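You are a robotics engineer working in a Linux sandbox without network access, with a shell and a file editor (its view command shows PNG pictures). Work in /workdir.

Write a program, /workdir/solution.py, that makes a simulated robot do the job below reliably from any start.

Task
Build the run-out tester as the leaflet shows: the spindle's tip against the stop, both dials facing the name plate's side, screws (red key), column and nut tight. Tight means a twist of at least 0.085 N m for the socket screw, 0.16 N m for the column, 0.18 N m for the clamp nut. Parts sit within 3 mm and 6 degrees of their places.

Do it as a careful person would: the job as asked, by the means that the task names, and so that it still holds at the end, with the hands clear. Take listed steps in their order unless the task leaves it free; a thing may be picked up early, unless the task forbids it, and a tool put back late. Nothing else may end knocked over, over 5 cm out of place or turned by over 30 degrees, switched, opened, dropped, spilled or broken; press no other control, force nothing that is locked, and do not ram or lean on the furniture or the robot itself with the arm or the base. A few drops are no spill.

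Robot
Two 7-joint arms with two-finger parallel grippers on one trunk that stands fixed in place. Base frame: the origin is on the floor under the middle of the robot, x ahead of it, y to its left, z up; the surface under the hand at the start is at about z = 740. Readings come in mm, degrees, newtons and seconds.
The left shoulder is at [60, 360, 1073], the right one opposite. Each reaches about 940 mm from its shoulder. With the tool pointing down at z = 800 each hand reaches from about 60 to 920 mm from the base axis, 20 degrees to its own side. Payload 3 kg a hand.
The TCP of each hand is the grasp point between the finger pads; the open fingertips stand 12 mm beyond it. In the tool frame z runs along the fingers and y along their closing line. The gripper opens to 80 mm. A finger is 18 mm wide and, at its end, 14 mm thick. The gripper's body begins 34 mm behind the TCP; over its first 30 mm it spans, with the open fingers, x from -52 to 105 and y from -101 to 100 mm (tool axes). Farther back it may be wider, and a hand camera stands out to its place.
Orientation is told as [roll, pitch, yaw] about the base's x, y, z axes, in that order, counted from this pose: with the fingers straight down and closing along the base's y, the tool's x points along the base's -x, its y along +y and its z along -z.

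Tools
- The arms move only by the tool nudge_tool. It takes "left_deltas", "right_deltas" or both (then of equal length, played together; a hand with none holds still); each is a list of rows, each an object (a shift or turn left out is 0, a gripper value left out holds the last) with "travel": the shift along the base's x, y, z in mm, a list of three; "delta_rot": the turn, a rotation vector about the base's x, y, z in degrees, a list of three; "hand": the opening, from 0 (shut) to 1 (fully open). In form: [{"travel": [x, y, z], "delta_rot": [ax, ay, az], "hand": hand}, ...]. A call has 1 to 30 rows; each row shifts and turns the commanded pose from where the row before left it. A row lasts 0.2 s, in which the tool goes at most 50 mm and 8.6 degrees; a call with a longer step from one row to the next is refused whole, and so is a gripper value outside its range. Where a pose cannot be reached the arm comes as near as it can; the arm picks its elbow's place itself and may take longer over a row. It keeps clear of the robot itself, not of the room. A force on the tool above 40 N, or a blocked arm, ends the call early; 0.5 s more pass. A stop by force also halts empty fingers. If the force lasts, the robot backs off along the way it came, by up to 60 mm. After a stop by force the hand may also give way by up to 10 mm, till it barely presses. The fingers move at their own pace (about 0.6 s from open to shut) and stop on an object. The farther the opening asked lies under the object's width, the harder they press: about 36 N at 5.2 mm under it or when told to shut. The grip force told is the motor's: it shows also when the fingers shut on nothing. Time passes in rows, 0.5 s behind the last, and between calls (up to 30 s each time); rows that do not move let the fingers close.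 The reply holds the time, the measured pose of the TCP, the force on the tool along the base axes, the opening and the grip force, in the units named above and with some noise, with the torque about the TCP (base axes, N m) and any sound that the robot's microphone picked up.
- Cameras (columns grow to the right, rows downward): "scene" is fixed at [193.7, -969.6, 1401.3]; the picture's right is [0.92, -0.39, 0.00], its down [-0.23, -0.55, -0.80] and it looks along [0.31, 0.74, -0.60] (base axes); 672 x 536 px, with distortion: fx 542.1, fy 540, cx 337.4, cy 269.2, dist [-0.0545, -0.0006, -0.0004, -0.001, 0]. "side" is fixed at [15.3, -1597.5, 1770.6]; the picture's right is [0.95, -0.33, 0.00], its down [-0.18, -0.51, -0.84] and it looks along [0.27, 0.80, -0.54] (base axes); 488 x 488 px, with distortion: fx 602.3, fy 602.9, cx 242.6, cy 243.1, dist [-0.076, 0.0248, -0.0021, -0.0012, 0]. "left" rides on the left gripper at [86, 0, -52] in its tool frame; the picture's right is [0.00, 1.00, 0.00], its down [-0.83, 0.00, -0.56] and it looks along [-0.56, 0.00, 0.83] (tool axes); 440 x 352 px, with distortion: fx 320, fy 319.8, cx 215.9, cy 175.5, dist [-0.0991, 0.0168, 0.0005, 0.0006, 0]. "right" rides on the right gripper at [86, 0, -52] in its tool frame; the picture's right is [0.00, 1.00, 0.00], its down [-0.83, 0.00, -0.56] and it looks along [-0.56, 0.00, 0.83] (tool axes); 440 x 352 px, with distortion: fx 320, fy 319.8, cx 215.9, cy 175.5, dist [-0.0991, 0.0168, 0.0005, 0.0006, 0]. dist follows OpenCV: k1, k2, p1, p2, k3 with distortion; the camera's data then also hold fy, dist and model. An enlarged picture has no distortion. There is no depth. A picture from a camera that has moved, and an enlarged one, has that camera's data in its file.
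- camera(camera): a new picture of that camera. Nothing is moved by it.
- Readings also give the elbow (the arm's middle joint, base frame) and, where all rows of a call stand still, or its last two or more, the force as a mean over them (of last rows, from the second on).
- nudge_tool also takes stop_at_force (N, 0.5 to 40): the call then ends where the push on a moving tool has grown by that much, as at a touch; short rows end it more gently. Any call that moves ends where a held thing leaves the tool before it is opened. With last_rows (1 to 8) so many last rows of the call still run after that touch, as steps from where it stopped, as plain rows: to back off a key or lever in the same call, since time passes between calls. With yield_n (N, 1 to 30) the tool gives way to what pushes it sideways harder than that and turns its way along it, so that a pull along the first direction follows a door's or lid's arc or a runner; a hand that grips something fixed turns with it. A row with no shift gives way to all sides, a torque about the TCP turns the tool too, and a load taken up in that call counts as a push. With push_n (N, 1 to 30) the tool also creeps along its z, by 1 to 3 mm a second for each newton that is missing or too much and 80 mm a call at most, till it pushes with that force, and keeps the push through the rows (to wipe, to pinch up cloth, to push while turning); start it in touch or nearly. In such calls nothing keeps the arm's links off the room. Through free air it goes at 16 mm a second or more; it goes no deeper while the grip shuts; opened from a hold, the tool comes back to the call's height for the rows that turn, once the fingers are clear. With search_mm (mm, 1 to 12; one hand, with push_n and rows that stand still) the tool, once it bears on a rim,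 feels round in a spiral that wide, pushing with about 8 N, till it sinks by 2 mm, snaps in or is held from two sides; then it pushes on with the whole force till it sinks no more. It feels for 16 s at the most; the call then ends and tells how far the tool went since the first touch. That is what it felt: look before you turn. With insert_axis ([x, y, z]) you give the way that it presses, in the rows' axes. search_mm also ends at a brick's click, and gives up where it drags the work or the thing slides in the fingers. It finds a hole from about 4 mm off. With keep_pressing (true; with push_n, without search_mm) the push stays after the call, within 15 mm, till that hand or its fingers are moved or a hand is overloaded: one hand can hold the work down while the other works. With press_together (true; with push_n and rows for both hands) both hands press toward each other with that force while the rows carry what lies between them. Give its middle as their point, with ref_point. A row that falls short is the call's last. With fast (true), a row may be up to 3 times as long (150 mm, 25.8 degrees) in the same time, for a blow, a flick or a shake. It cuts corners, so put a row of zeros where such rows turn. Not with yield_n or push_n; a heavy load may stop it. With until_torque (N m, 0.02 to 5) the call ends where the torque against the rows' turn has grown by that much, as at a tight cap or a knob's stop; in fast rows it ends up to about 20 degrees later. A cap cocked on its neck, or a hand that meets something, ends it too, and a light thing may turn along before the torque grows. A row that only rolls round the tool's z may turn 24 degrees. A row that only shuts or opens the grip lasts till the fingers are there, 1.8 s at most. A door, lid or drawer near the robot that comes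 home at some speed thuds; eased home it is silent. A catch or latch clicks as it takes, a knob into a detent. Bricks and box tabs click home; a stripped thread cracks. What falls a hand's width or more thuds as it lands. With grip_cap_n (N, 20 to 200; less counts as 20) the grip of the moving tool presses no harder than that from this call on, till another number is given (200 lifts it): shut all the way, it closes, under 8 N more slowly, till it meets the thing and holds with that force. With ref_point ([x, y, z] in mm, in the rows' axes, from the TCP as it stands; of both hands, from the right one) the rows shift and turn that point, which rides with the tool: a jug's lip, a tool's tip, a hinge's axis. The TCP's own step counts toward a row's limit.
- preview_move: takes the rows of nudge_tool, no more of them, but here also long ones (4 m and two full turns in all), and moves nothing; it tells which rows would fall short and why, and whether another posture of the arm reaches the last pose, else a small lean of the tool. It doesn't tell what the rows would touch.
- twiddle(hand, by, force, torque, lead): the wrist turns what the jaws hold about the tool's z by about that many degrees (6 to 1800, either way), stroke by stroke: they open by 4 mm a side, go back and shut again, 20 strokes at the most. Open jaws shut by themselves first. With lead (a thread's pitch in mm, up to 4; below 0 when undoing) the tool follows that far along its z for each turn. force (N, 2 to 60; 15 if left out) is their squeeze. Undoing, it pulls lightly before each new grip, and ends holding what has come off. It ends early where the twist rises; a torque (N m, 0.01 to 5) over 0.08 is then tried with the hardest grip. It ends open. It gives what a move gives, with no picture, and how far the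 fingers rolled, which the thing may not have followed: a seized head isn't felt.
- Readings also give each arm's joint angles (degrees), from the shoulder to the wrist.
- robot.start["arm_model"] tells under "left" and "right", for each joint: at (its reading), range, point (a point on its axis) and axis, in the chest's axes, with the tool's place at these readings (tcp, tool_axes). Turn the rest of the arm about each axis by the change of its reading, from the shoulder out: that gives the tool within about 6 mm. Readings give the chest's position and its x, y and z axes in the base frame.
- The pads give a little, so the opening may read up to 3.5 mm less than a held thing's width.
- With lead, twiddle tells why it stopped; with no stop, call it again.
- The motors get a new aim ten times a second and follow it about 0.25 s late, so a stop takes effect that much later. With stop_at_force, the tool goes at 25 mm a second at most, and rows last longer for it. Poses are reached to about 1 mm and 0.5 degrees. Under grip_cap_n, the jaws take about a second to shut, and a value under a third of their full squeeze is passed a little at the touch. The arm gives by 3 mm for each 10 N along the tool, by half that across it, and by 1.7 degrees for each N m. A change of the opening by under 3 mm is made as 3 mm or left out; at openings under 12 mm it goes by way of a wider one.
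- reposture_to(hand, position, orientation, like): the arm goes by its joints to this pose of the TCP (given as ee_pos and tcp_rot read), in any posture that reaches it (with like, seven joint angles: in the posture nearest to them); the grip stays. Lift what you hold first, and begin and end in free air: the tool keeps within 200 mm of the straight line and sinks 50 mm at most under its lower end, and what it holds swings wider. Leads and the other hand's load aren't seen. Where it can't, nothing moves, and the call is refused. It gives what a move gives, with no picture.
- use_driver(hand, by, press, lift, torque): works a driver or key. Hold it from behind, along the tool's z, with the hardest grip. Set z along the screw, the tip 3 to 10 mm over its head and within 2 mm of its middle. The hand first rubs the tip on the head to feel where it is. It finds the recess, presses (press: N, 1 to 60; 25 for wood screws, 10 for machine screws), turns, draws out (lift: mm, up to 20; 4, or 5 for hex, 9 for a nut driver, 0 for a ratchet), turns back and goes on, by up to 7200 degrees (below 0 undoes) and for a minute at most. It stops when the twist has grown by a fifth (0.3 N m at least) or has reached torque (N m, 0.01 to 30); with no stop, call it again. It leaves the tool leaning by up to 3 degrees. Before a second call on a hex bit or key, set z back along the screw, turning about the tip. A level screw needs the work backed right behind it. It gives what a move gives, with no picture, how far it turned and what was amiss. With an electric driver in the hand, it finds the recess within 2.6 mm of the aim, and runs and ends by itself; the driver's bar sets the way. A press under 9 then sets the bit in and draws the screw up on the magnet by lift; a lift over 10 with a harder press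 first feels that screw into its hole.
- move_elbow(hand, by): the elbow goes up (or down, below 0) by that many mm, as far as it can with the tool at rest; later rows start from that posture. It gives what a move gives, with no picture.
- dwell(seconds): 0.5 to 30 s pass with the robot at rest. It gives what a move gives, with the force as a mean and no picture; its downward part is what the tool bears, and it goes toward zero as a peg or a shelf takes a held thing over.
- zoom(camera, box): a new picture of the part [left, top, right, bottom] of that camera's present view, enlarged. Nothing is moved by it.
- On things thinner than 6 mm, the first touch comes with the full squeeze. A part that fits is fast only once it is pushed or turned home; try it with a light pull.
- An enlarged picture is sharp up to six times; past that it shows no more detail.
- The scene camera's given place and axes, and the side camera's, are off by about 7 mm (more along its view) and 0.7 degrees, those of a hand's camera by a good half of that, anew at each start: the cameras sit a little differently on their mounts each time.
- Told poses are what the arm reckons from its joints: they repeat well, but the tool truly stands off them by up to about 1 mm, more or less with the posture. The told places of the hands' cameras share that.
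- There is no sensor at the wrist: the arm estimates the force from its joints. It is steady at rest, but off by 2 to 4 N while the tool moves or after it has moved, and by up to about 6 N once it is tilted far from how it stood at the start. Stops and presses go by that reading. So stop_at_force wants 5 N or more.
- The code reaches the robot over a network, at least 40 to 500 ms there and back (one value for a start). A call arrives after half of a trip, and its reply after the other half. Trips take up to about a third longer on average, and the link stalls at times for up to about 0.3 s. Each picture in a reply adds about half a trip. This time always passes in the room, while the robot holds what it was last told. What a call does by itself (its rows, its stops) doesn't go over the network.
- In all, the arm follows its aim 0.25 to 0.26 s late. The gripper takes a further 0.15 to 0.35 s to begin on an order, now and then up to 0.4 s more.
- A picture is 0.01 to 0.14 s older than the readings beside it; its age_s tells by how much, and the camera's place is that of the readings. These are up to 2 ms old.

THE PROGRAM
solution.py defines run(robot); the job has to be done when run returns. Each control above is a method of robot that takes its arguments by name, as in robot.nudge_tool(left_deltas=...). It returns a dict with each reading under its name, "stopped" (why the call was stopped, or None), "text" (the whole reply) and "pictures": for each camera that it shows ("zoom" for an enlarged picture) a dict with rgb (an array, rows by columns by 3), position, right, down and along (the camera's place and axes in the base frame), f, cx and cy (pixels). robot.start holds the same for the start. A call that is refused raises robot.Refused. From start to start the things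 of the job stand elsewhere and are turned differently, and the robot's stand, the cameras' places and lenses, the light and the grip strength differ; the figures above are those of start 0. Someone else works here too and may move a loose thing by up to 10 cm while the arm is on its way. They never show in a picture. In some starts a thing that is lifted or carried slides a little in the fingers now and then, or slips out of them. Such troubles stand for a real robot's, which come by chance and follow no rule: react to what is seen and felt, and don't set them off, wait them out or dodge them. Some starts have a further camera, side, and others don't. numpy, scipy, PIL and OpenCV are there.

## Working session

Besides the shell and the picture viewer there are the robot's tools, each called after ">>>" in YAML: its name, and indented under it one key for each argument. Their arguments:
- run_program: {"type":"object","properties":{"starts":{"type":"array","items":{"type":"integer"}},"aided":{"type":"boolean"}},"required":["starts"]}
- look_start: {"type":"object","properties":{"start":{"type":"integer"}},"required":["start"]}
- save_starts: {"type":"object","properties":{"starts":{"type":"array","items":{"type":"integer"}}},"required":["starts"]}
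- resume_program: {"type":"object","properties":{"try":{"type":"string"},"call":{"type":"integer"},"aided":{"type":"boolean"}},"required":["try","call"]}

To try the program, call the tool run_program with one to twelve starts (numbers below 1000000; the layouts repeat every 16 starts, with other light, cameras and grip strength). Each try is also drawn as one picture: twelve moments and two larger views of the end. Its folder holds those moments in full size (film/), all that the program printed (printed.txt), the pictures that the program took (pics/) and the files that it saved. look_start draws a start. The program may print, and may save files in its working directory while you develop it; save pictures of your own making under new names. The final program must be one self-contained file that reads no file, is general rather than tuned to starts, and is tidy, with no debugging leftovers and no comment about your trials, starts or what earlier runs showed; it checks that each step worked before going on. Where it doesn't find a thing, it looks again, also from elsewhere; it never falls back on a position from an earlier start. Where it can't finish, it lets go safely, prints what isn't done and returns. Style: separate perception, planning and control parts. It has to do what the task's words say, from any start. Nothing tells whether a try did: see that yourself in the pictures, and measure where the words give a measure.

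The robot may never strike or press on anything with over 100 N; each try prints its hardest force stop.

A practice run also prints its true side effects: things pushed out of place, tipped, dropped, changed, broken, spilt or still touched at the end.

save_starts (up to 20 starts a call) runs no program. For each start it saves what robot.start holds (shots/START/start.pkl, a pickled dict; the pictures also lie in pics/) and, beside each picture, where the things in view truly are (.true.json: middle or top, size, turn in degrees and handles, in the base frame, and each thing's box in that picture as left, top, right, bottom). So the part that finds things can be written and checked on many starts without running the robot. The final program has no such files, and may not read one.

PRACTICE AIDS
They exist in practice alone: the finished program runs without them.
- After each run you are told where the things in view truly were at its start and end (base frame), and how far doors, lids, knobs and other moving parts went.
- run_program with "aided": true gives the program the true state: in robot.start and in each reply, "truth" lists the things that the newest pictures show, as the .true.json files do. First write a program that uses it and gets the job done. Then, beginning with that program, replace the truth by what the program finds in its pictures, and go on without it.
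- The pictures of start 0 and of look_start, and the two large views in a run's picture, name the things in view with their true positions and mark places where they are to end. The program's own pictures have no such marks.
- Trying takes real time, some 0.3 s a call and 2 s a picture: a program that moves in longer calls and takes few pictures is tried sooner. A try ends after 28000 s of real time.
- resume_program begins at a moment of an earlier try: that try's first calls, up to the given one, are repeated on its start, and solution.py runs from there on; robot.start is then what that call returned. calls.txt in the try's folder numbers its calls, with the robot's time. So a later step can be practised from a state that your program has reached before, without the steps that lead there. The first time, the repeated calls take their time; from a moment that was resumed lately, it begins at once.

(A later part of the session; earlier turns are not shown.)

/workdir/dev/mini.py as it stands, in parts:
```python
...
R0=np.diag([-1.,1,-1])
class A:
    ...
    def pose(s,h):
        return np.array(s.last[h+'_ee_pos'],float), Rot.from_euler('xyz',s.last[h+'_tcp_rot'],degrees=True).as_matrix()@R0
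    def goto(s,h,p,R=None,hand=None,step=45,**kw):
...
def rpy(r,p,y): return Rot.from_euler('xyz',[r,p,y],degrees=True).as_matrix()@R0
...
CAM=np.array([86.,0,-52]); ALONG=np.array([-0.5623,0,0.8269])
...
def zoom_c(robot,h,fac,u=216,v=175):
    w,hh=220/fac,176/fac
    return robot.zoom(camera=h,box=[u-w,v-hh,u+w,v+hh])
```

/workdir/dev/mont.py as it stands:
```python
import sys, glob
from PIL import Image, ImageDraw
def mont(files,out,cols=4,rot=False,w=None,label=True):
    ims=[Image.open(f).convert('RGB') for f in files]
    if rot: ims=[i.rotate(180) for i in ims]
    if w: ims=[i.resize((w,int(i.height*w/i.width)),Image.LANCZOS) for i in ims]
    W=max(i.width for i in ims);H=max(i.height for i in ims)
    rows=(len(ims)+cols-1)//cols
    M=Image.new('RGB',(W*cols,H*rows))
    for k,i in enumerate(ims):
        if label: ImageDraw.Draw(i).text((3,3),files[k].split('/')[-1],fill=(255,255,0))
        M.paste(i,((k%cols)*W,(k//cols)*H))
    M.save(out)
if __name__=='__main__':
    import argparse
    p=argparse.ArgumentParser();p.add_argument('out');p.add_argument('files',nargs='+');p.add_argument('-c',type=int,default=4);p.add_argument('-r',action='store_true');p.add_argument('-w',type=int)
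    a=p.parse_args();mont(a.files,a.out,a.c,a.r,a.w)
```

View /tmp/m.png

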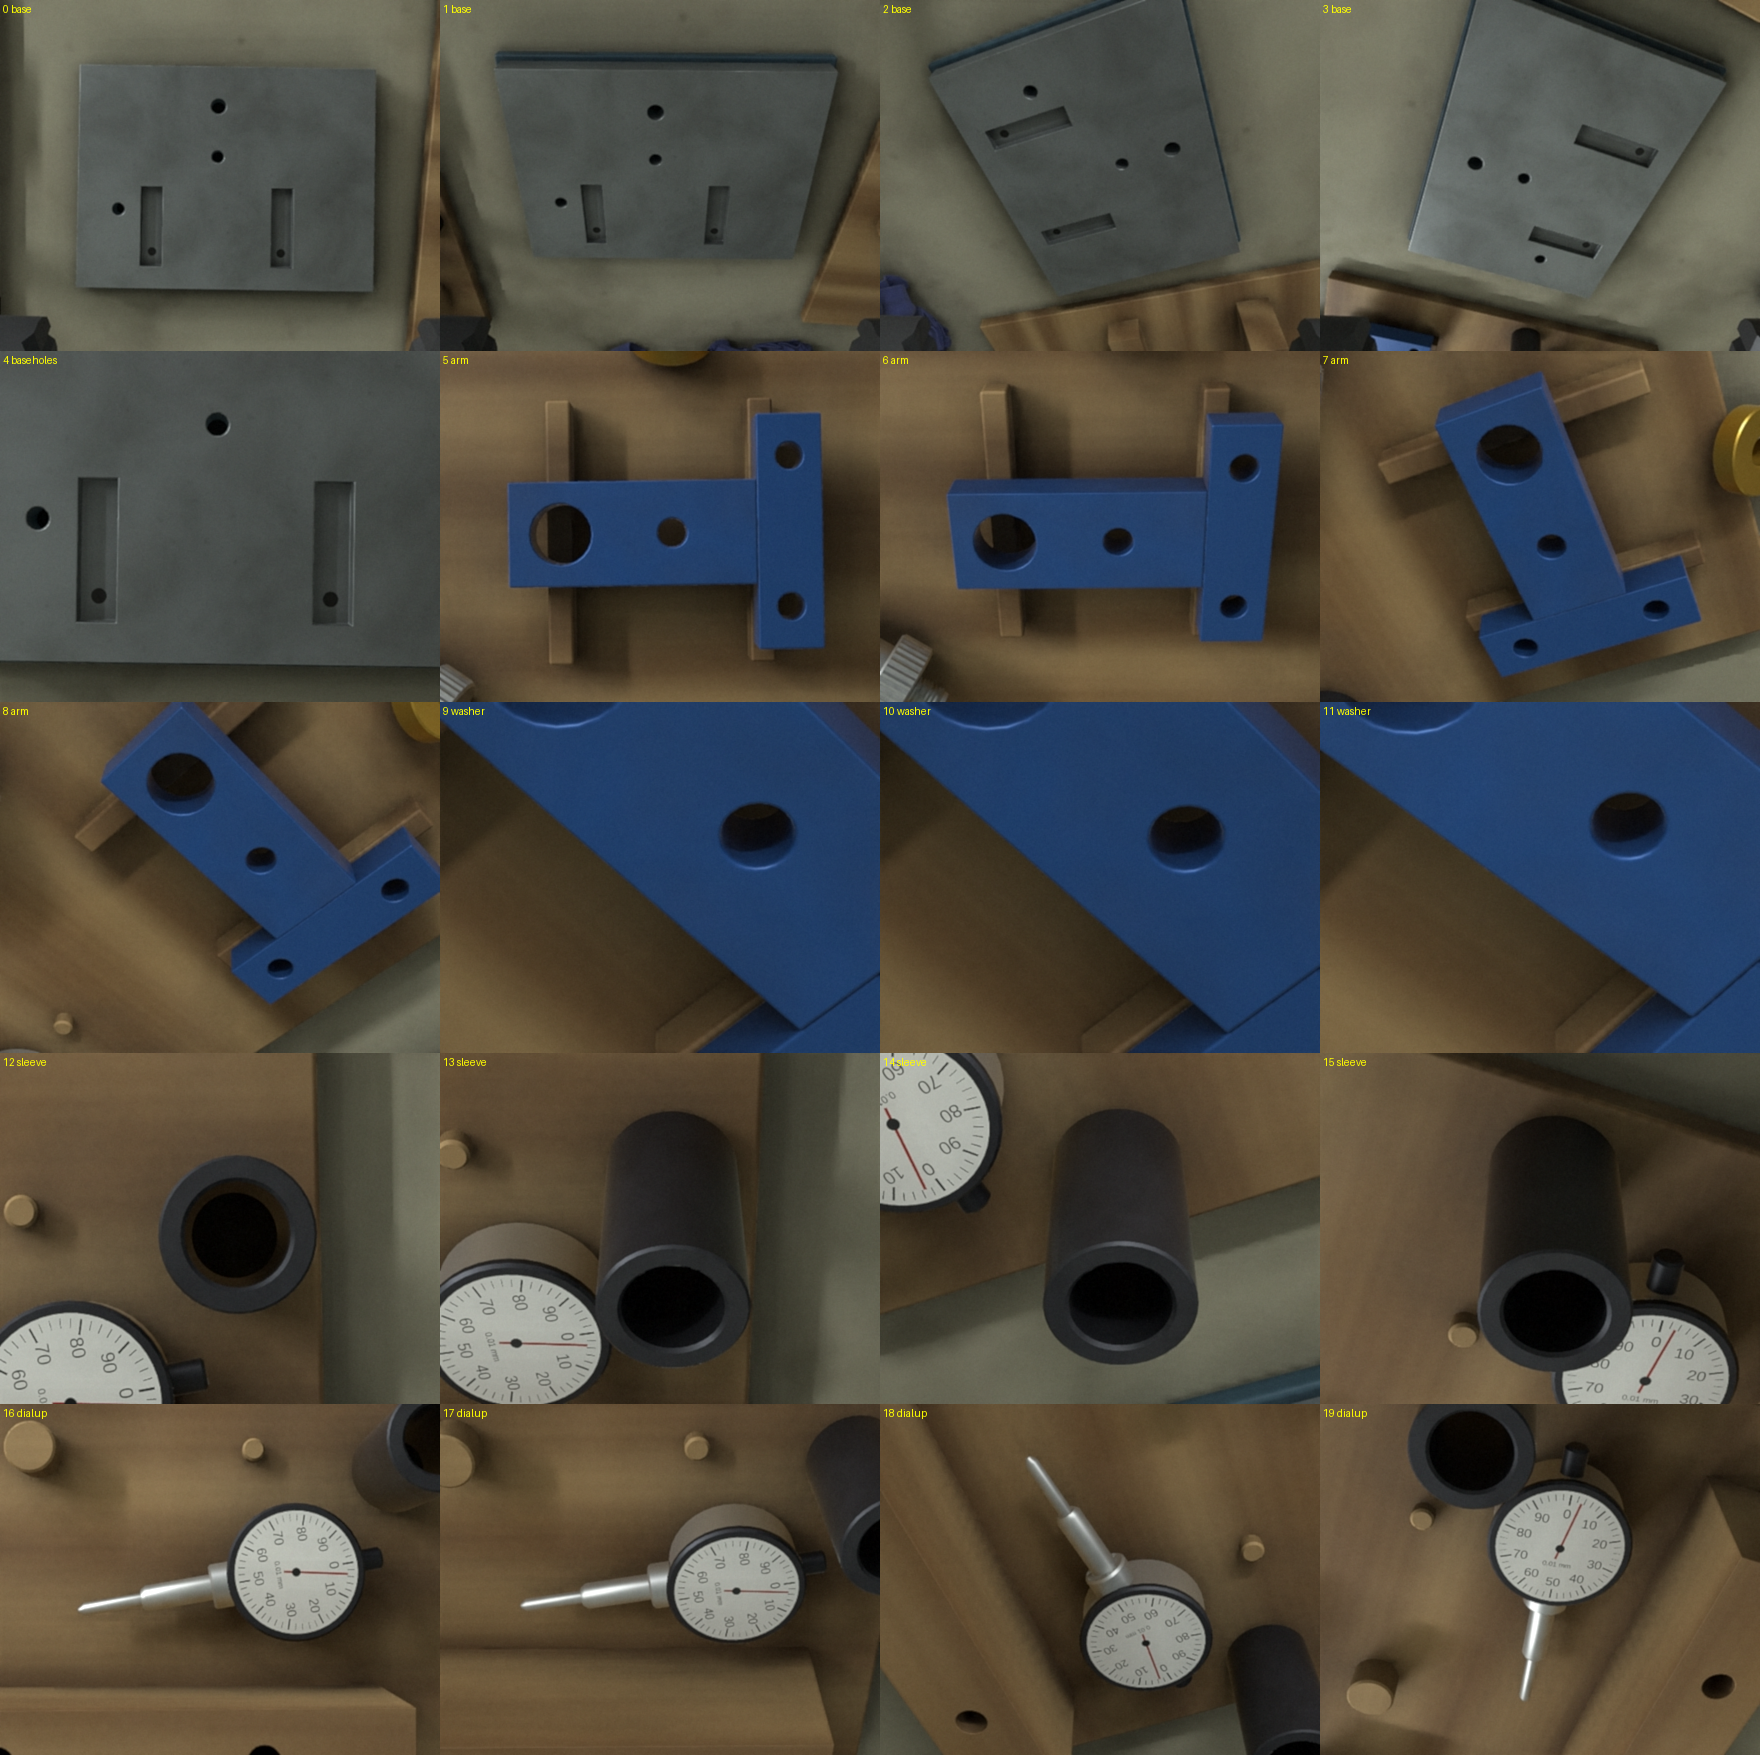

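View /tmp/m2.png

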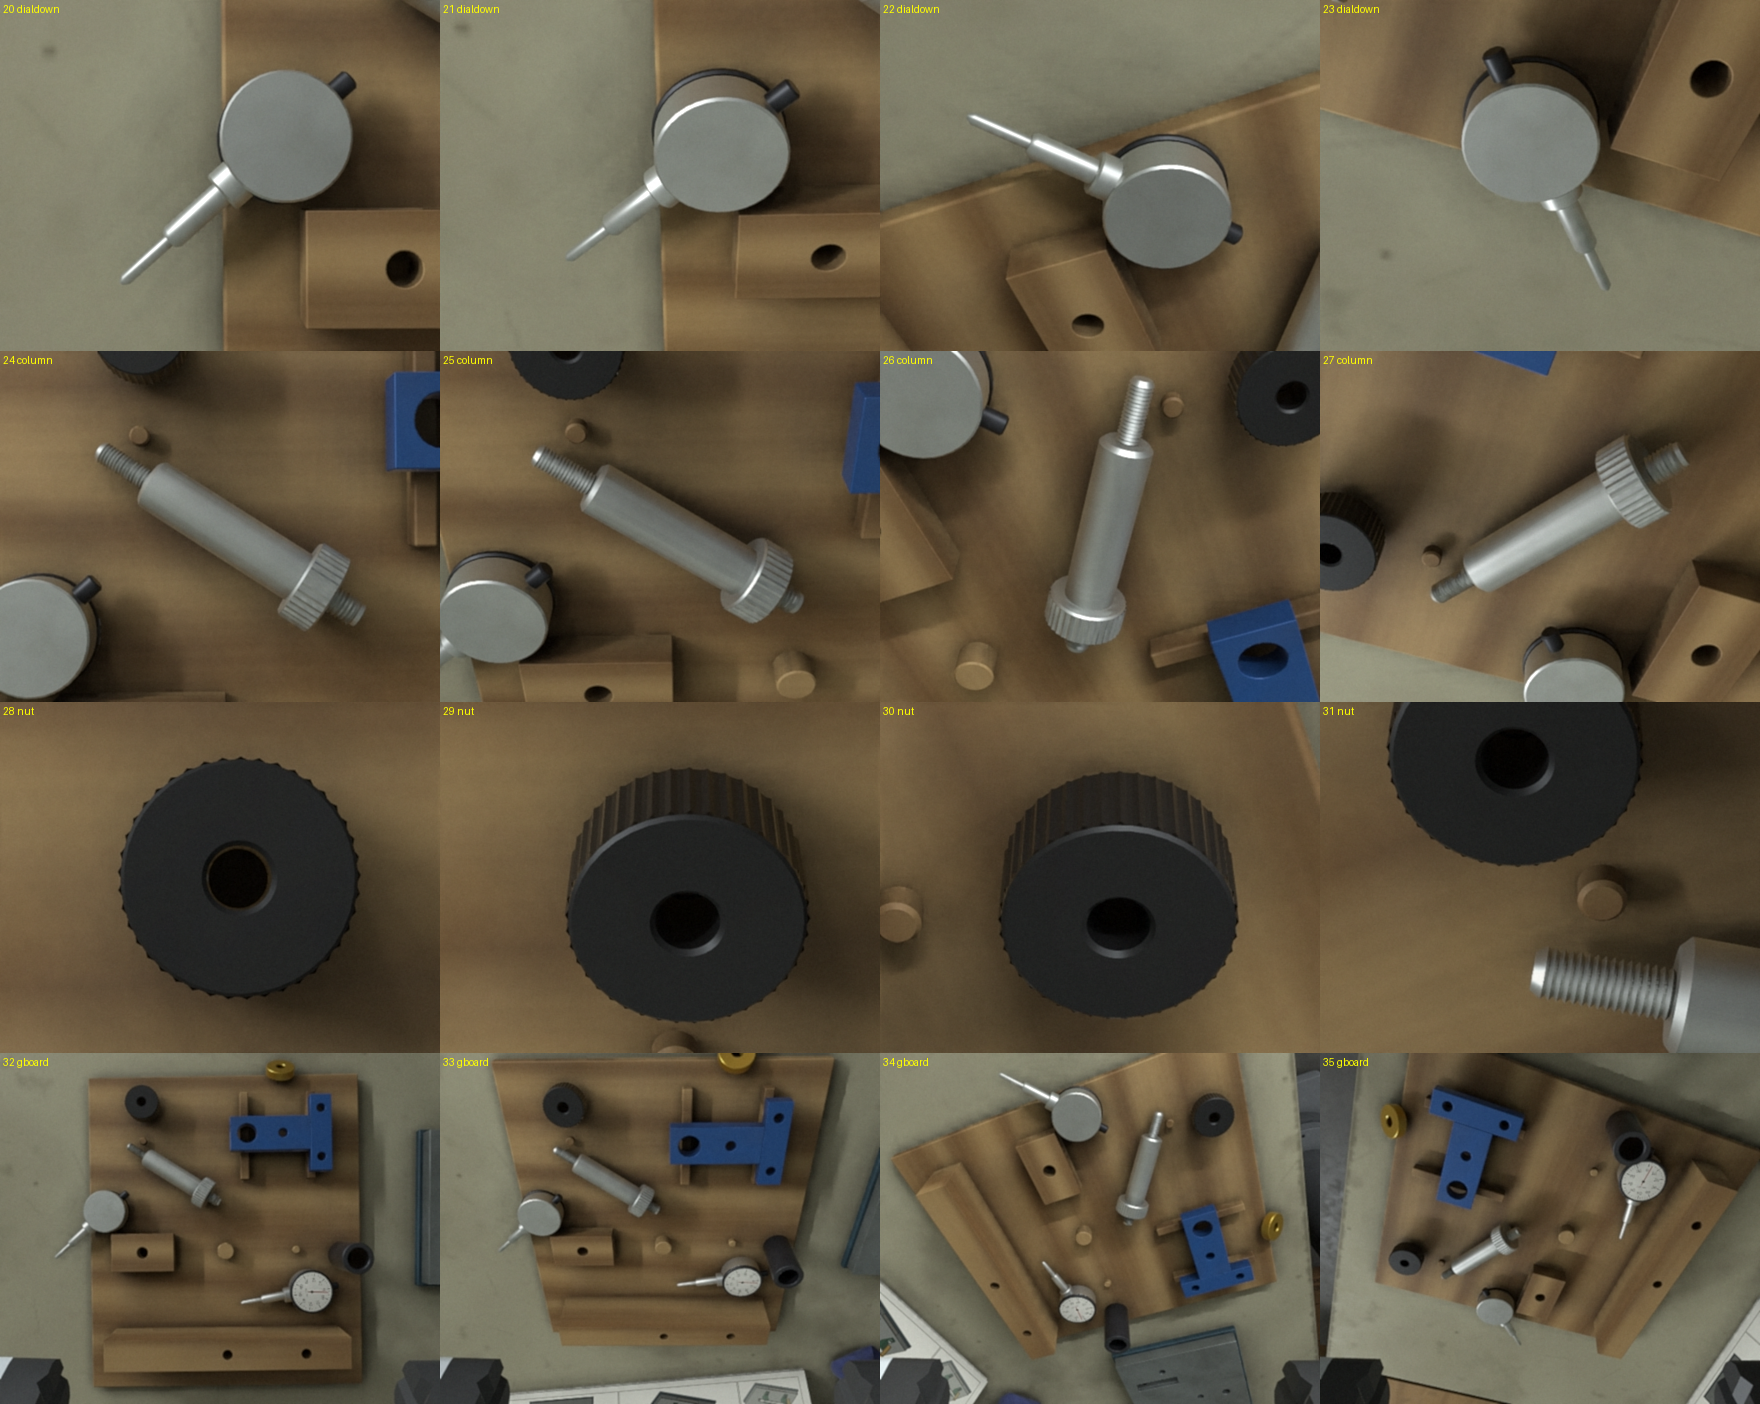

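View /tmp/m3.png

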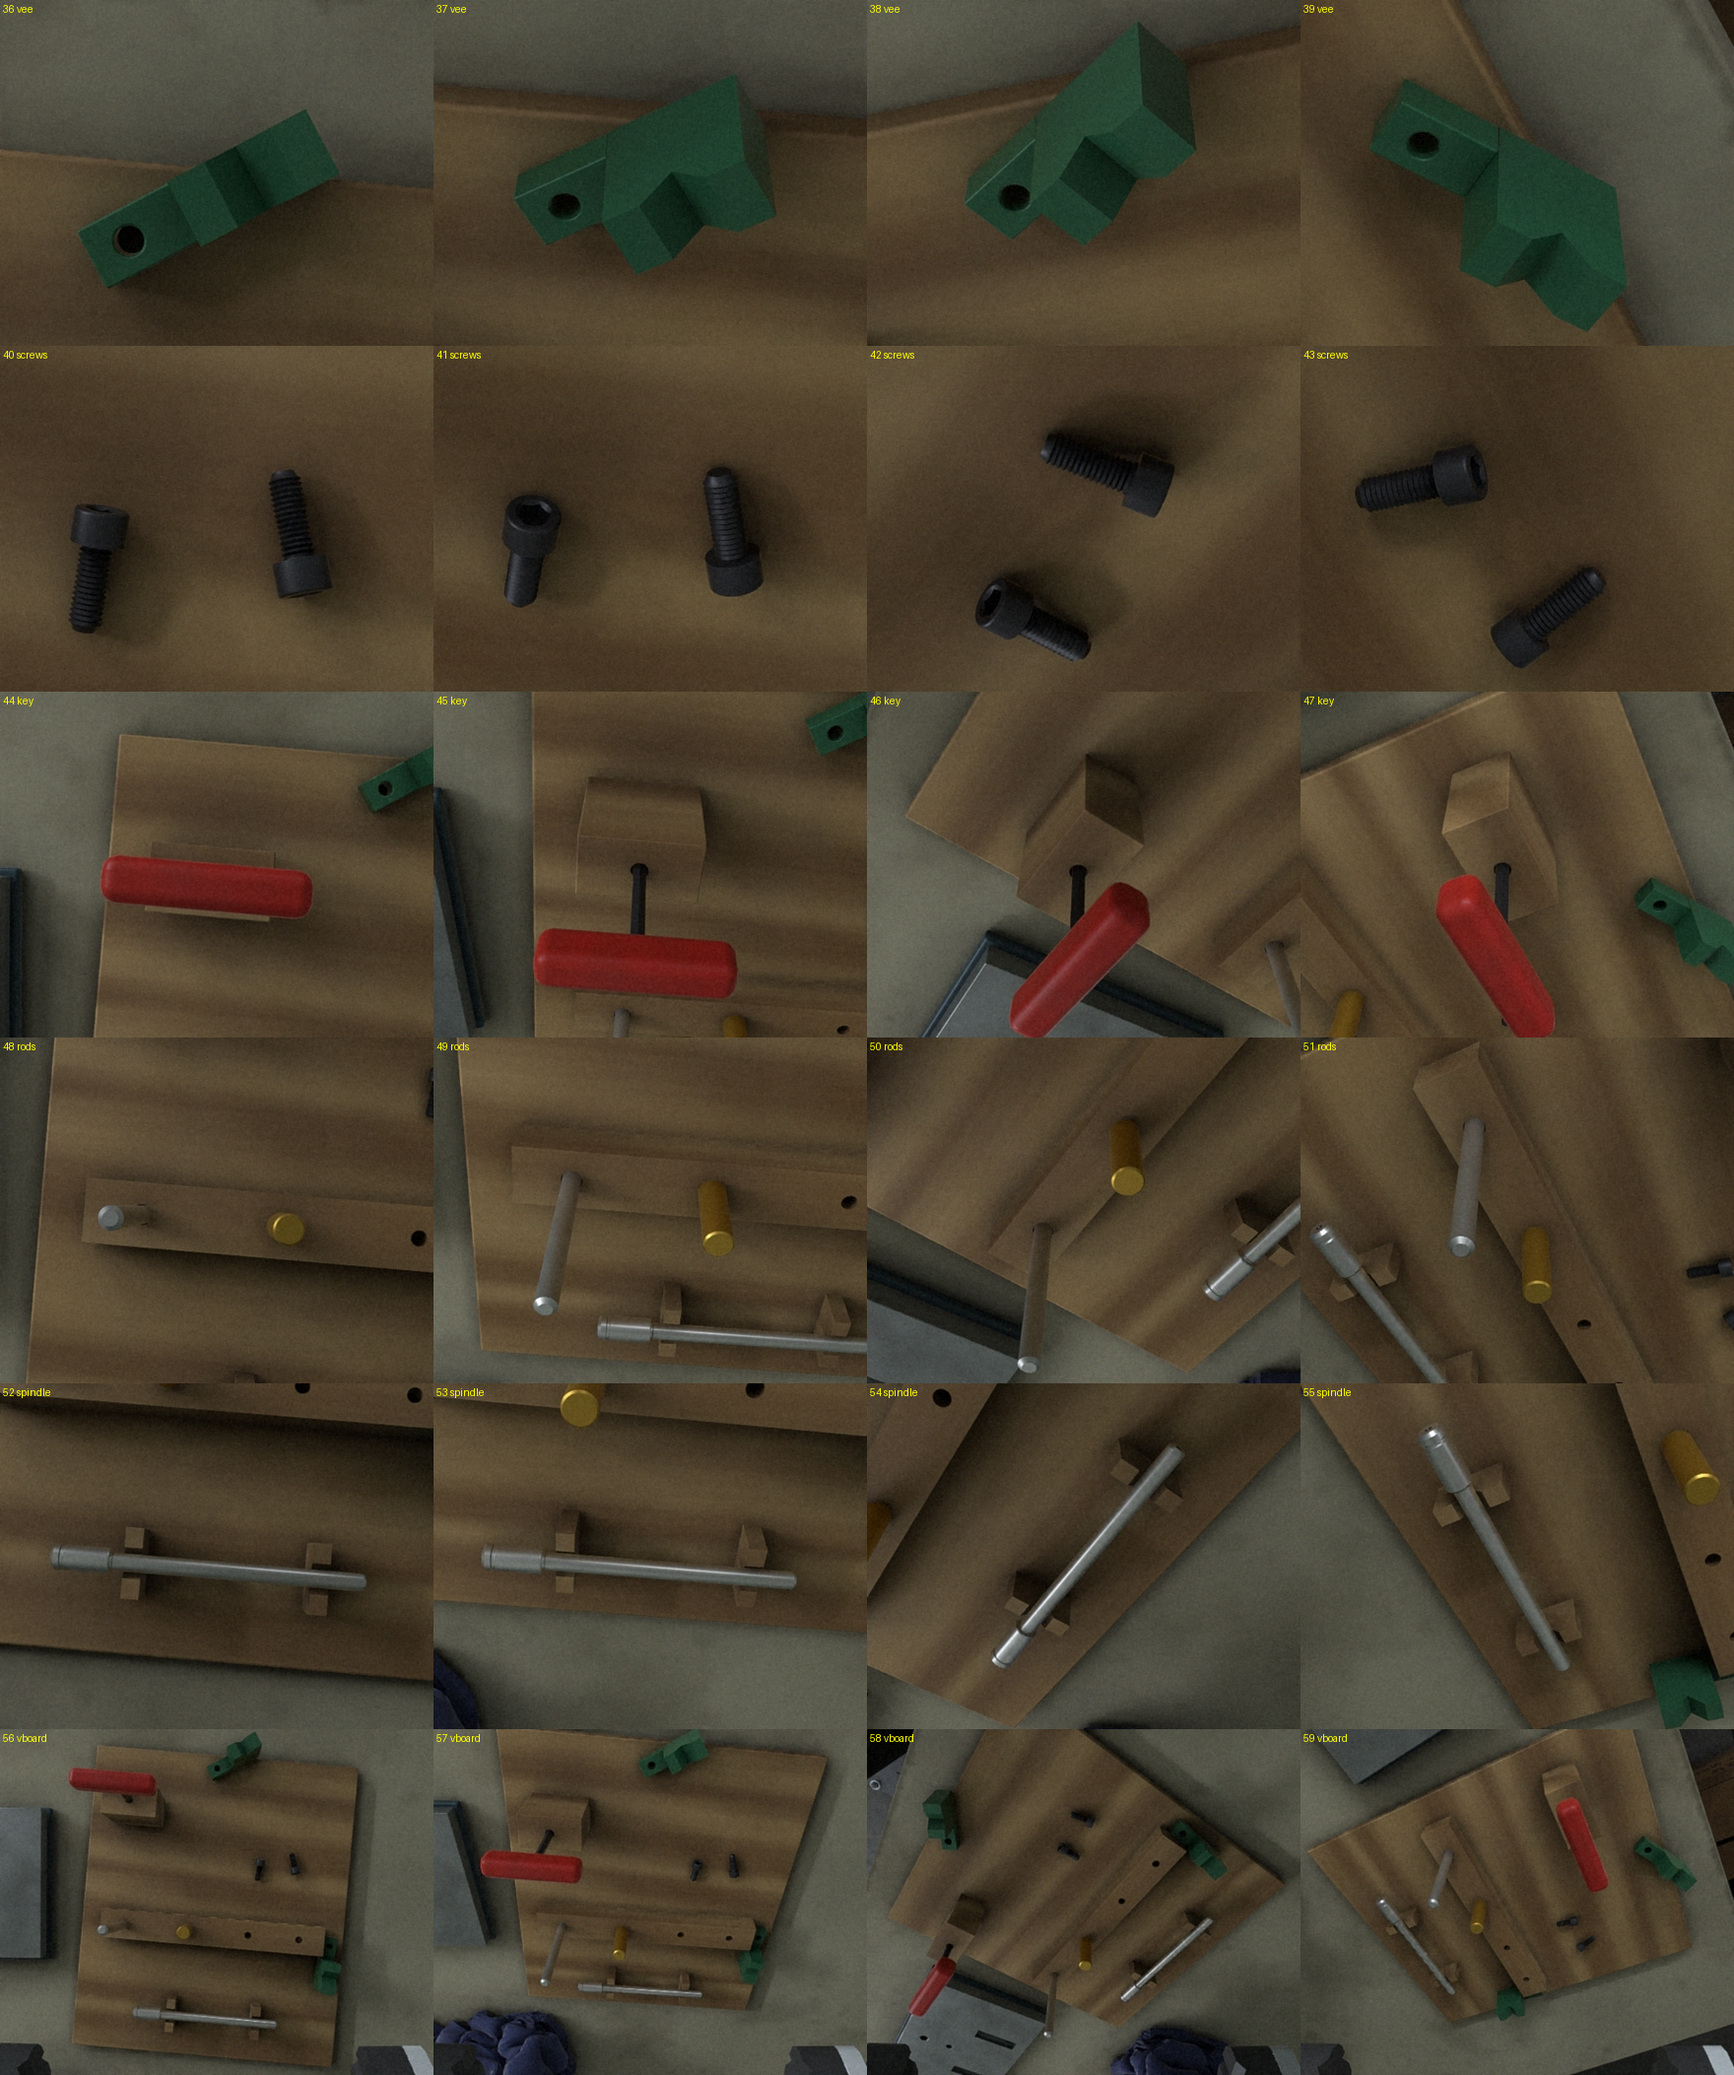

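```bash
cd /workdir
cat dev/mini.py > solution.py; cat >> solution.py <<'E'
import pickle
def frame(z,x):
    z=np.array(z,float);z/=np.linalg.norm(z);x=np.array(x,float);x-=z*(x@z);x/=np.linalg.norm(x)
    return np.c_[x,np.cross(z,x),z]
def run(robot):
    a=A(robot); log=[]
    def st(tag):
        r=a.last
        print(tag,r['t'],r['stopped'],[ (r[h+'_ee_pos'],r[h+'_tcp_rot'],r[h+'_joint angles'],r[h+'_contact_force']) for h in ('left','right')])
        print('   ',[l for l in r['text'].split('\n') if not l.startswith(('left_','right_','chest','t:'))])
    C=np.array([450,0,980.])
    zl=np.array([0,-1,-1.])/2**.5; zr=np.array([0,1,-1.])/2**.5
    RA=frame(zl,zr)      # giver left, camera away from the taker
    RB=frame(zr,[-1,0,0])
    a.goto('right',C-zr*150,RB,hand=0.4); st('B')
    a.goto('left',C,RA,hand=0.1); st('A')
    for h in ('left','right','scene'): robot.camera(camera=h)
    pv=robot.preview_move(right_deltas=[{'travel':(zr*128).tolist()}]); print(pv['text'], pv.keys())
    for d in (80,50,35,24):
        a.goto('right',C-zr*d,RB); st(d)
    for h in ('left','right','scene'): robot.camera(camera=h)
    a.goto('right',C-zr*150,RB)
    RB=frame(zr,zl)
    a.goto('right',C-zr*150,RB); st('B2')
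    for d in (50,35,24):
        a.goto('right',C-zr*d,RB); st(d)
    for h in ('left','right','scene'): robot.camera(camera=h)
    a.goto('right',C-zr*150,RB)
    # look at the left hand from the right one
    a.goto('right',[450,-300,1050],R0,hand=1)
    a.goto('left',[450,100,1000],rpy(0,0,0),hand=0.5)
    def look(P,dist,along,down,fac):
        al=np.array(along,float);al/=np.linalg.norm(al);dn=np.array(down,float);dn-=al*(dn@al);dn/=np.linalg.norm(dn)
        Rc=np.c_[np.cross(dn,al),dn,al]; Tc=np.c_[[0,1,0],[-0.8269,0,-0.5623],ALONG]
        R=Rc@Tc.T; a.goto('right',np.array(P)-al*dist-R@CAM,R); st('look')
        for f in fac:
            r=zoom_c(robot,'right',f); log.append((a.pose('left'),a.last['left_grip_width'],r['pictures']['zoom']))
    look([450,100,1030],300,[0,1,0],[0,0,1],[1.01,2.5])
    a.goto('left',[450,100,1000],rpy(0,0,-90))
    look([450,100,1030],300,[0,1,0],[0,0,1],[1.01,2.5])
    look([450,100,1010],200,[0,1,0],[0,0,1],[3])
    pickle.dump(log,open('log.pkl','wb'))
E
```

```text
(no output)
```

>>> run_program:
  starts: [1]

```text
start 1: the program crashed; ended at 26 s after 26 calls; force stops 0; side effects: none; picture: runs/005_start1/film.png
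truly, at the start (base frame, mm): tester base middle [414.0, 79.0, 751.0], turned -13.0 degrees; vee block middle [263.0, 369.0, 767.0], turned -160.0 degrees; vee block middle [249.0, 464.0, 767.0], turned 17.0 degrees; end stop middle [443.0, 352.0, 782.0], turned -83.0 degrees; guide rod middle [450.0, 293.0, 800.0], turned -83.0 degrees; test spindle middle [524.0, 388.0, 770.0], turned 53.0 degrees; height sleeve middle [457.0, -179.0, 775.0], turned -130.0 degrees; gauge arm middle [330.0, -166.0, 766.0], turned 172.0 degrees; thrust washer middle [370.0, -162.0, 754.0], turned 21.0 degrees; dial indicator middle [558.0, -311.0, 759.0], turned 19.0 degrees; dial indicator middle [382.0, -360.0, 759.0], turned 75.0 degrees; socket screw middle [331.0, 425.0, 754.0], turned -159.0 degrees; socket screw middle [384.0, 391.0, 754.0], turned 97.0 degrees; column middle [457.0, -291.0, 761.0], turned 16.0 degrees; clamp nut middle [301.0, -278.0, 760.0], turned 13.0 degrees; red tee key middle [336.0, 278.0, 806.0], turned -83.0 degrees
truly, at the end (base frame, mm): tester base middle [414.0, 79.0, 751.0], turned -13.0 degrees; vee block middle [263.0, 369.0, 767.0], turned -160.0 degrees; vee block middle [249.0, 464.0, 767.0], turned 17.0 degrees; end stop middle [443.0, 352.0, 782.0], turned -83.0 degrees; guide rod middle [450.0, 293.0, 800.0], turned -83.0 degrees; test spindle middle [524.0, 388.0, 770.0], turned 53.0 degrees; height sleeve middle [457.0, -179.0, 775.0], turned -130.0 degrees; gauge arm middle [330.0, -166.0, 766.0], turned 172.0 degrees; thrust washer middle [370.0, -162.0, 754.0], turned 21.0 degrees; dial indicator middle [558.0, -311.0, 759.0], turned 19.0 degrees; dial indicator middle [382.0, -360.0, 759.0], turned 75.0 degrees; socket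 screw middle [331.0, 425.0, 754.0], turned -159.0 degrees; socket screw middle [384.0, 391.0, 754.0], turned 97.0 degrees; column middle [457.0, -291.0, 761.0], turned 16.0 degrees; clamp nut middle [301.0, -278.0, 760.0], turned 13.0 degrees; red tee key middle [336.0, 278.0, 806.0], turned -83.0 degrees
-180.0]"]
B2 12.6 None [([450.0, 0.3, 981.0], [0.1, -45.0, -90.0], [40.9, -0.7, -3.1, 139.8, 76.3, 35.0, -115.8], [1.3, 0.5, -1.7]), ([449.7, -106.1, 1085.6], [-0.2, -45.0, 90.1], [34.9, -21.4, -11.8, 146.1, 52.7, 48.1, -101.2], [0.4, 0.9, 1.6])]
    ["right joints allow a turn about the tool's z of: [220.0, -190.0]"]
50 13.8 None [([449.8, 0.2, 981.1], [0.1, -45.0, -90.0], [40.9, -0.7, -3.1, 139.8, 76.3, 35.0, -115.8], [2.8, 2.0, -1.7]), ([449.9, -35.7, 1015.2], [0.2, -44.9, 89.8], [41.6, -8.1, -8.3, 143.1, 67.9, 38.4, -110.3], [0.3, -0.5, 2.3])]
    ["right joints allow a turn about the tool's z of: [230.0, -100.0]"]
35 14.5 None [([449.8, 0.0, 981.1], [0.1, -45.0, -90.1], [40.9, -0.7, -3.1, 139.7, 76.3, 35.0, -115.8], [2.6, 3.5, -0.9]), ([450.4, -24.4, 1004.7], [0.2, -44.9, 89.7], [42.4, -5.8, -7.6, 142.1, 70.5, 37.2, -111.8], [0.2, -0.1, 1.2])]
    ["right joints allow a turn about the tool's z of: [230.0, -90.0]"]
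24 15.3 None [([449.8, 0.2, 981.0], [0.1, -45.0, -90.0], [40.9, -0.7, -3.1, 139.7, 76.3, 35.0, -115.8], [2.2, 3.6, -1.3]), ([449.5, -17.1, 997.7], [0.2, -44.9, 89.7], [42.9, -4.4, -7.2, 141.6, 72.2, 36.5, -112.8], [0.6, -0.1, 1.7])]
    ["right joints allow a turn about the tool's z of: [230.0, -90.0]"]
look 25.7 None [([449.8, 99.7, 999.9], [-0.3, 0.0, 0.1], [20.7, -8.3, 12.9, 139.3, 2.8, 48.7, 31.7], [1.7, -0.1, -2.3]), ([448.8, -108.0, 1073.0], [0.1, -55.7, 90.1], [42.0, -20.4, -21.7, 148.1, 65.0, 49.5, -114.3], [0.0, -0.6, 0.9])]
    ["right joints allow a turn about the tool's z of: [230.0, -180.0]"]
Traceback (most recent call last):
  File "solution.py", line 70, in run
    look([450,100,1030],300,[0,1,0],[0,0,1],[1.01,2.5])
    ~~~~^^^^^^^^^^^^^^^^^^^^^^^^^^^^^^^^^^^^^^^^^^^^^^^
  File "solution.py", line 69, in look
    r=zoom_c(robot,'right',f); log.append((a.pose('left'),a.last['left_grip_width'],r['pictures']['zoom']))
  File "solution.py", line 32, in zoom_c
    return robot.zoom(camera=h,box=[u-w,v-hh,u+w,v+hh])
           ~~~~~~~~~~^^^^^^^^^^^^^^^^^^^^^^^^^^^^^^^^^^
Refused: -1.8217821782178305 is not a number from 0 to 440
```

```bash
cd /workdir; d=$(ls -d runs/*|tail -1); cat $d/printed.txt; python3 dev/mont.py /tmp/m.png $(ls $d/pics/*.png | grep -v /000) -c 4 -w 440
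```

```text
B 1.8 None [([524.6, 353.3, 1023.5], [0.0, 0.0, 0.1], [0.8, -10.8, 0.0, 138.3, 0.0, 52.6, 1.0], [2.4, 1.2, 1.0]), ([450.2, -106.6, 1086.7], [45.1, -0.3, -0.3], [26.6, -21.1, -4.3, 145.8, 55.4, 50.0, -12.8], [0.3, 0.7, 0.4])]
    ["right joints allow a turn about the tool's z of: [130.0, -280.0]"]
A 4.7 None [([449.9, -0.2, 981.0], [0.3, -45.0, -90.3], [41.0, -0.7, -3.2, 139.7, 76.3, 35.0, -115.9], [2.8, 1.3, -3.7]), ([449.8, -106.3, 1086.7], [44.9, -0.2, -0.2], [26.6, -21.0, -4.3, 145.7, 55.2, 50.2, -12.7], [0.7, 1.2, 0.9])]
    ["left joints allow a turn about the tool's z of: [90.0, -230.0]"]
every row is in reach dict_keys(['stopped', 'text', 'every row is in reach', 'pictures'])
80 6.1 None [([450.5, 1.3, 980.8], [0.1, -45.0, -90.0], [40.9, -0.7, -3.2, 139.8, 76.3, 35.0, -115.8], [2.3, 0.6, -3.5]), ([450.2, -56.1, 1035.6], [45.2, 0.4, -0.1], [31.1, -12.0, -1.2, 144.4, 64.9, 42.6, -18.3], [0.4, 1.3, 2.8])]
    ["right joints allow a turn about the tool's z of: [130.0, -190.0]"]
50 6.8 None [([449.7, -0.1, 981.0], [0.1, -45.0, -90.1], [41.0, -0.7, -3.1, 139.7, 76.3, 35.0, -115.8], [2.2, 4.1, -3.1]), ([449.8, -35.9, 1015.4], [44.9, 0.0, 0.5], [32.7, -8.0, 0.2, 143.0, 68.6, 39.8, -21.1], [-0.1, 0.6, 1.8])]
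    ["right joints allow a turn about the tool's z of: [140.0, -180.0]"]
35 7.8 None [([449.8, 0.3, 981.0], [0.1, -45.0, -90.0], [41.0, -0.7, -3.2, 139.8, 76.3, 35.0, -115.8], [2.5, 3.1, -2.2]), ([450.3, -24.4, 1004.7], [44.9, 0.0, -0.1], [33.5, -5.7, 1.1, 142.1, 71.2, 37.9, -22.3], [-0.3, 0.9, 2.3])]
    ["right joints allow a turn about the tool's z of: [140.0, -180.0]"]
24 8.5 None [([449.8, 0.1, 981.1], [0.1, -45.0, -90.0], [41.0, -0.7, -3.2, 139.7, 76.3, 35.0, -115.8], [2.4, 3.1, -2.0]), ([450.1, -16.9, 997.7], [44.9, 0.0, 0.0], [34.0, -4.3, 1.6, 141.4, 72.7, 37.0, -23.2], [-0.4, 0.0, 2.6])]
    ["right joints allow a turn about the tool's z of: [140.0, -180.0]"]
B2 12.6 None [([450.0, 0.3, 981.0], [0.1, -45.0, -90.0], [40.9, -0.7, -3.1, 139.8, 76.3, 35.0, -115.8], [1.3, 0.5, -1.7]), ([449.7, -106.1, 1085.6], [-0.2, -45.0, 90.1], [34.9, -21.4, -11.8, 146.1, 52.7, 48.1, -101.2], [0.4, 0.9, 1.6])]
    ["right joints allow a turn about the tool's z of: [220.0, -190.0]"]
50 13.8 None [([449.8, 0.2, 981.1], [0.1, -45.0, -90.0], [40.9, -0.7, -3.1, 139.8, 76.3, 35.0, -115.8], [2.8, 2.0, -1.7]), ([449.9, -35.7, 1015.2], [0.2, -44.9, 89.8], [41.6, -8.1, -8.3, 143.1, 67.9, 38.4, -110.3], [0.3, -0.5, 2.3])]
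    ["right joints allow a turn about the tool's z of: [230.0, -100.0]"]
35 14.5 None [([449.8, 0.0, 981.1], [0.1, -45.0, -90.1], [40.9, -0.7, -3.1, 139.7, 76.3, 35.0, -115.8], [2.6, 3.5, -0.9]), ([450.4, -24.4, 1004.7], [0.2, -44.9, 89.7], [42.4, -5.8, -7.6, 142.1, 70.5, 37.2, -111.8], [0.2, -0.1, 1.2])]
    ["right joints allow a turn about the tool's z of: [230.0, -90.0]"]
24 15.3 None [([449.8, 0.2, 981.0], [0.1, -45.0, -90.0], [40.9, -0.7, -3.1, 139.7, 76.3, 35.0, -115.8], [2.2, 3.6, -1.3]), ([449.5, -17.1, 997.7], [0.2, -44.9, 89.7], [42.9, -4.4, -7.2, 141.6, 72.2, 36.5, -112.8], [0.6, -0.1, 1.7])]
    ["right joints allow a turn about the tool's z of: [230.0, -90.0]"]
look 25.7 None [([449.8, 99.7, 999.9], [-0.3, 0.0, 0.1], [20.7, -8.3, 12.9, 139.3, 2.8, 48.7, 31.7], [1.7, -0.1, -2.3]), ([448.8, -108.0, 1073.0], [0.1, -55.7, 90.1], [42.0, -20.4, -21.7, 148.1, 65.0, 49.5, -114.3], [0.0, -0.6, 0.9])]
    ["right joints allow a turn about the tool's z of: [230.0, -180.0]"]
Traceback (most recent call last):
  File "solution.py", line 70, in run
    look([450,100,1030],300,[0,1,0],[0,0,1],[1.01,2.5])
    ~~~~^^^^^^^^^^^^^^^^^^^^^^^^^^^^^^^^^^^^^^^^^^^^^^^
  File "solution.py", line 69, in look
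    r=zoom_c(robot,'right',f); log.append((a.pose('left'),a.last['left_grip_width'],r['pictures']['zoom']))
  File "solution.py", line 32, in zoom_c
    return robot.zoom(camera=h,box=[u-w,v-hh,u+w,v+hh])
           ~~~~~~~~~~^^^^^^^^^^^^^^^^^^^^^^^^^^^^^^^^^^
Refused: -1.8217821782178305 is not a number from 0 to 440
```

View /tmp/m.png

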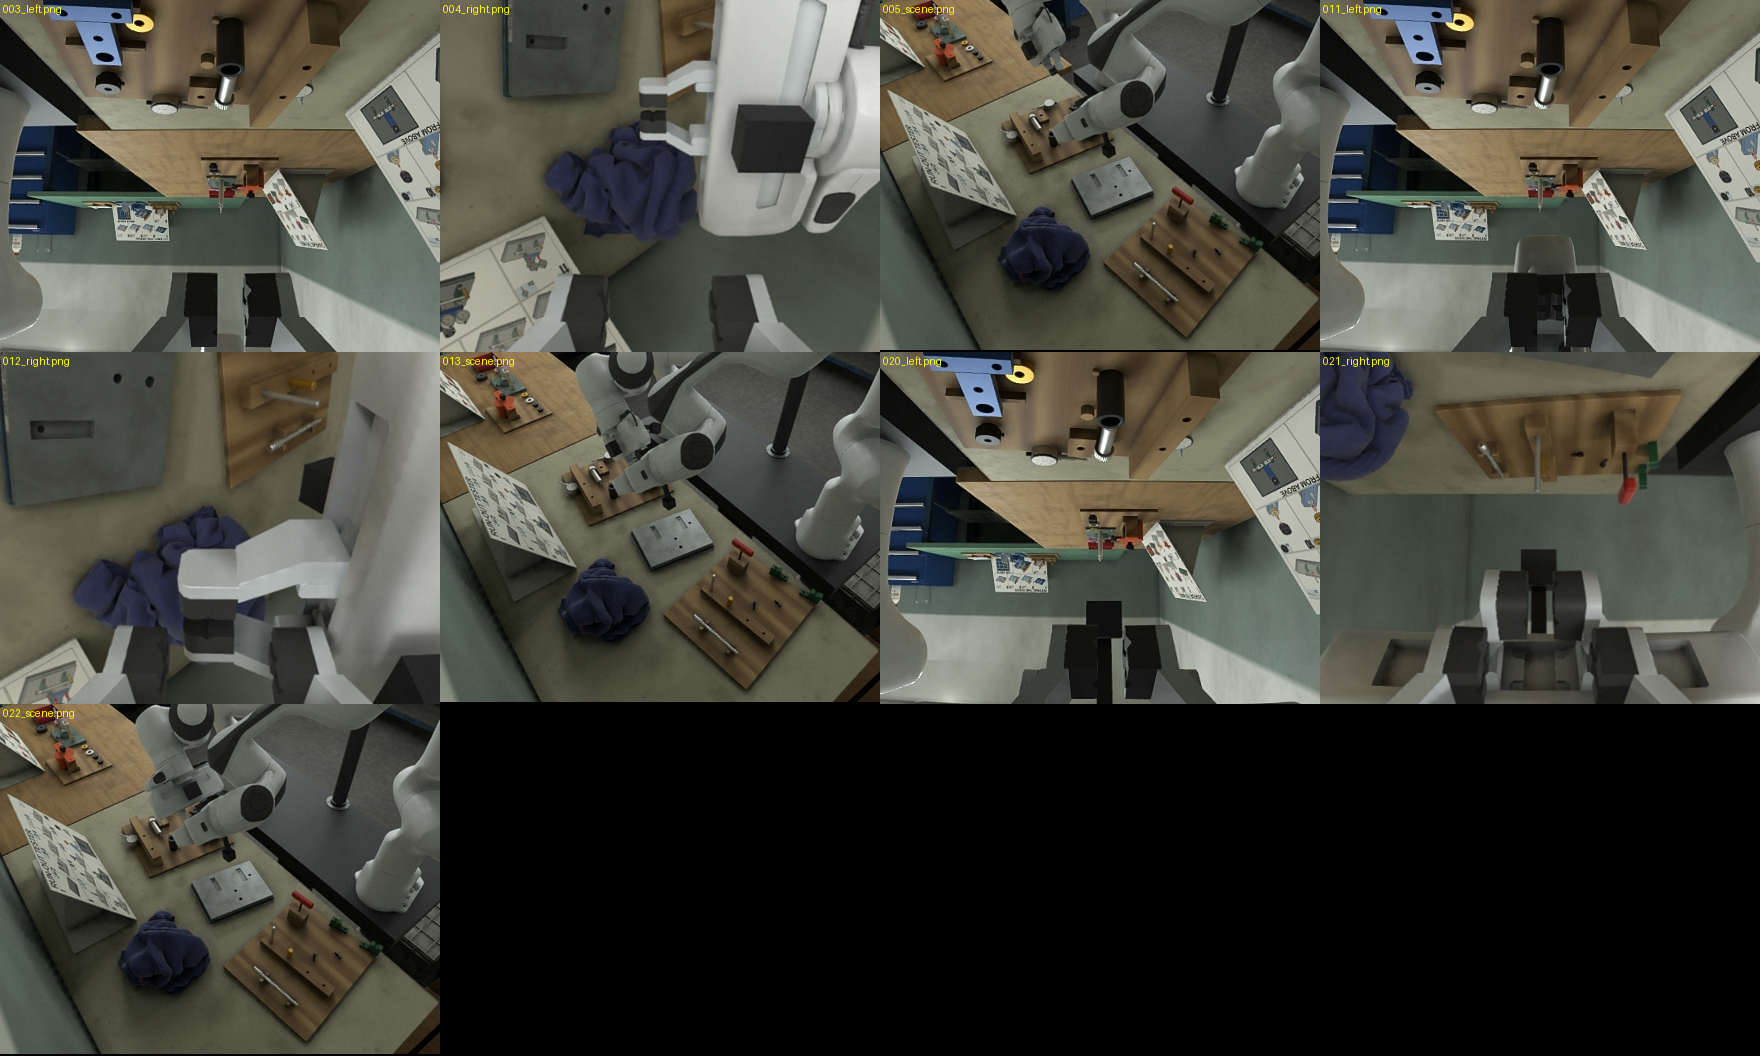

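```bash
cd /workdir; sed -i 's/box=\[u-w,v-hh,u+w,v+hh\]/box=[max(0,u-w),max(0,v-hh),min(440,u+w),min(352,v+hh)]/' dev/mini.py
cat dev/mini.py > solution.py; cat >> solution.py <<'E'
import pickle
def run(robot):
    a=A(robot); log=[]
    def st(tag,h='left'):
        r=a.last
        print(tag,r['t'],r['stopped'],r[h+'_ee_pos'],r[h+'_tcp_rot'],r[h+'_contact_force'],r[h+'_grip_width'],r[h+'_finger_force'])
    a.goto('right',[450,-300,1050],R0,hand=1)
    a.goto('left',[450,100,1000],rpy(0,0,0),hand=0.5); st('go')
    for k in range(3):
        a.last=robot.nudge_tool(left_deltas=[{'travel':[0,0,0]}]); st('zero')
    for d in ([.3,0,0],[.3,0,0],[.3,0,0],[-.3,0,0],[-.3,0,0],[-.3,0,0],[0,0,-.5],[0,0,-.5],[0,0,1],[0,30,0],[0,-30,0],[0,0,0]):
        a.last=robot.nudge_tool(left_deltas=[{'travel':d}]); st(d)
    def look(P,dist,along,down,fac):
        al=np.array(along,float);al/=np.linalg.norm(al);dn=np.array(down,float);dn-=al*(dn@al);dn/=np.linalg.norm(dn)
        Rc=np.c_[np.cross(dn,al),dn,al]; Tc=np.c_[[0,1,0],[-0.8269,0,-0.5623],ALONG]
        R=Rc@Tc.T; a.goto('right',np.array(P)-al*dist-R@CAM,R); st('look')
        for f in fac:
            r=zoom_c(robot,'right',f); log.append((a.pose('left'),a.last['left_grip_width'],r['pictures']['zoom']))
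    look([450,100,1030],330,[0,1,0],[0,0,1],[1.0,2.5])
    look([450,100,1010],330,[0,1,0],[0,0,1],[5])
    a.goto('left',[450,100,1000],rpy(0,0,-90))
    look([450,100,1030],330,[0,1,0],[0,0,1],[1.0])
    look([450,100,1010],330,[0,1,0],[0,0,1],[4])
    a.goto('left',[450,100,1000],rpy(-90,0,0)); st('x')
    look([450,100,1000],330,[0,1,0],[0,0,1],[1.0,5])
    pickle.dump(log,open('log.pkl','wb'))
E
```

```text
(no output)
```

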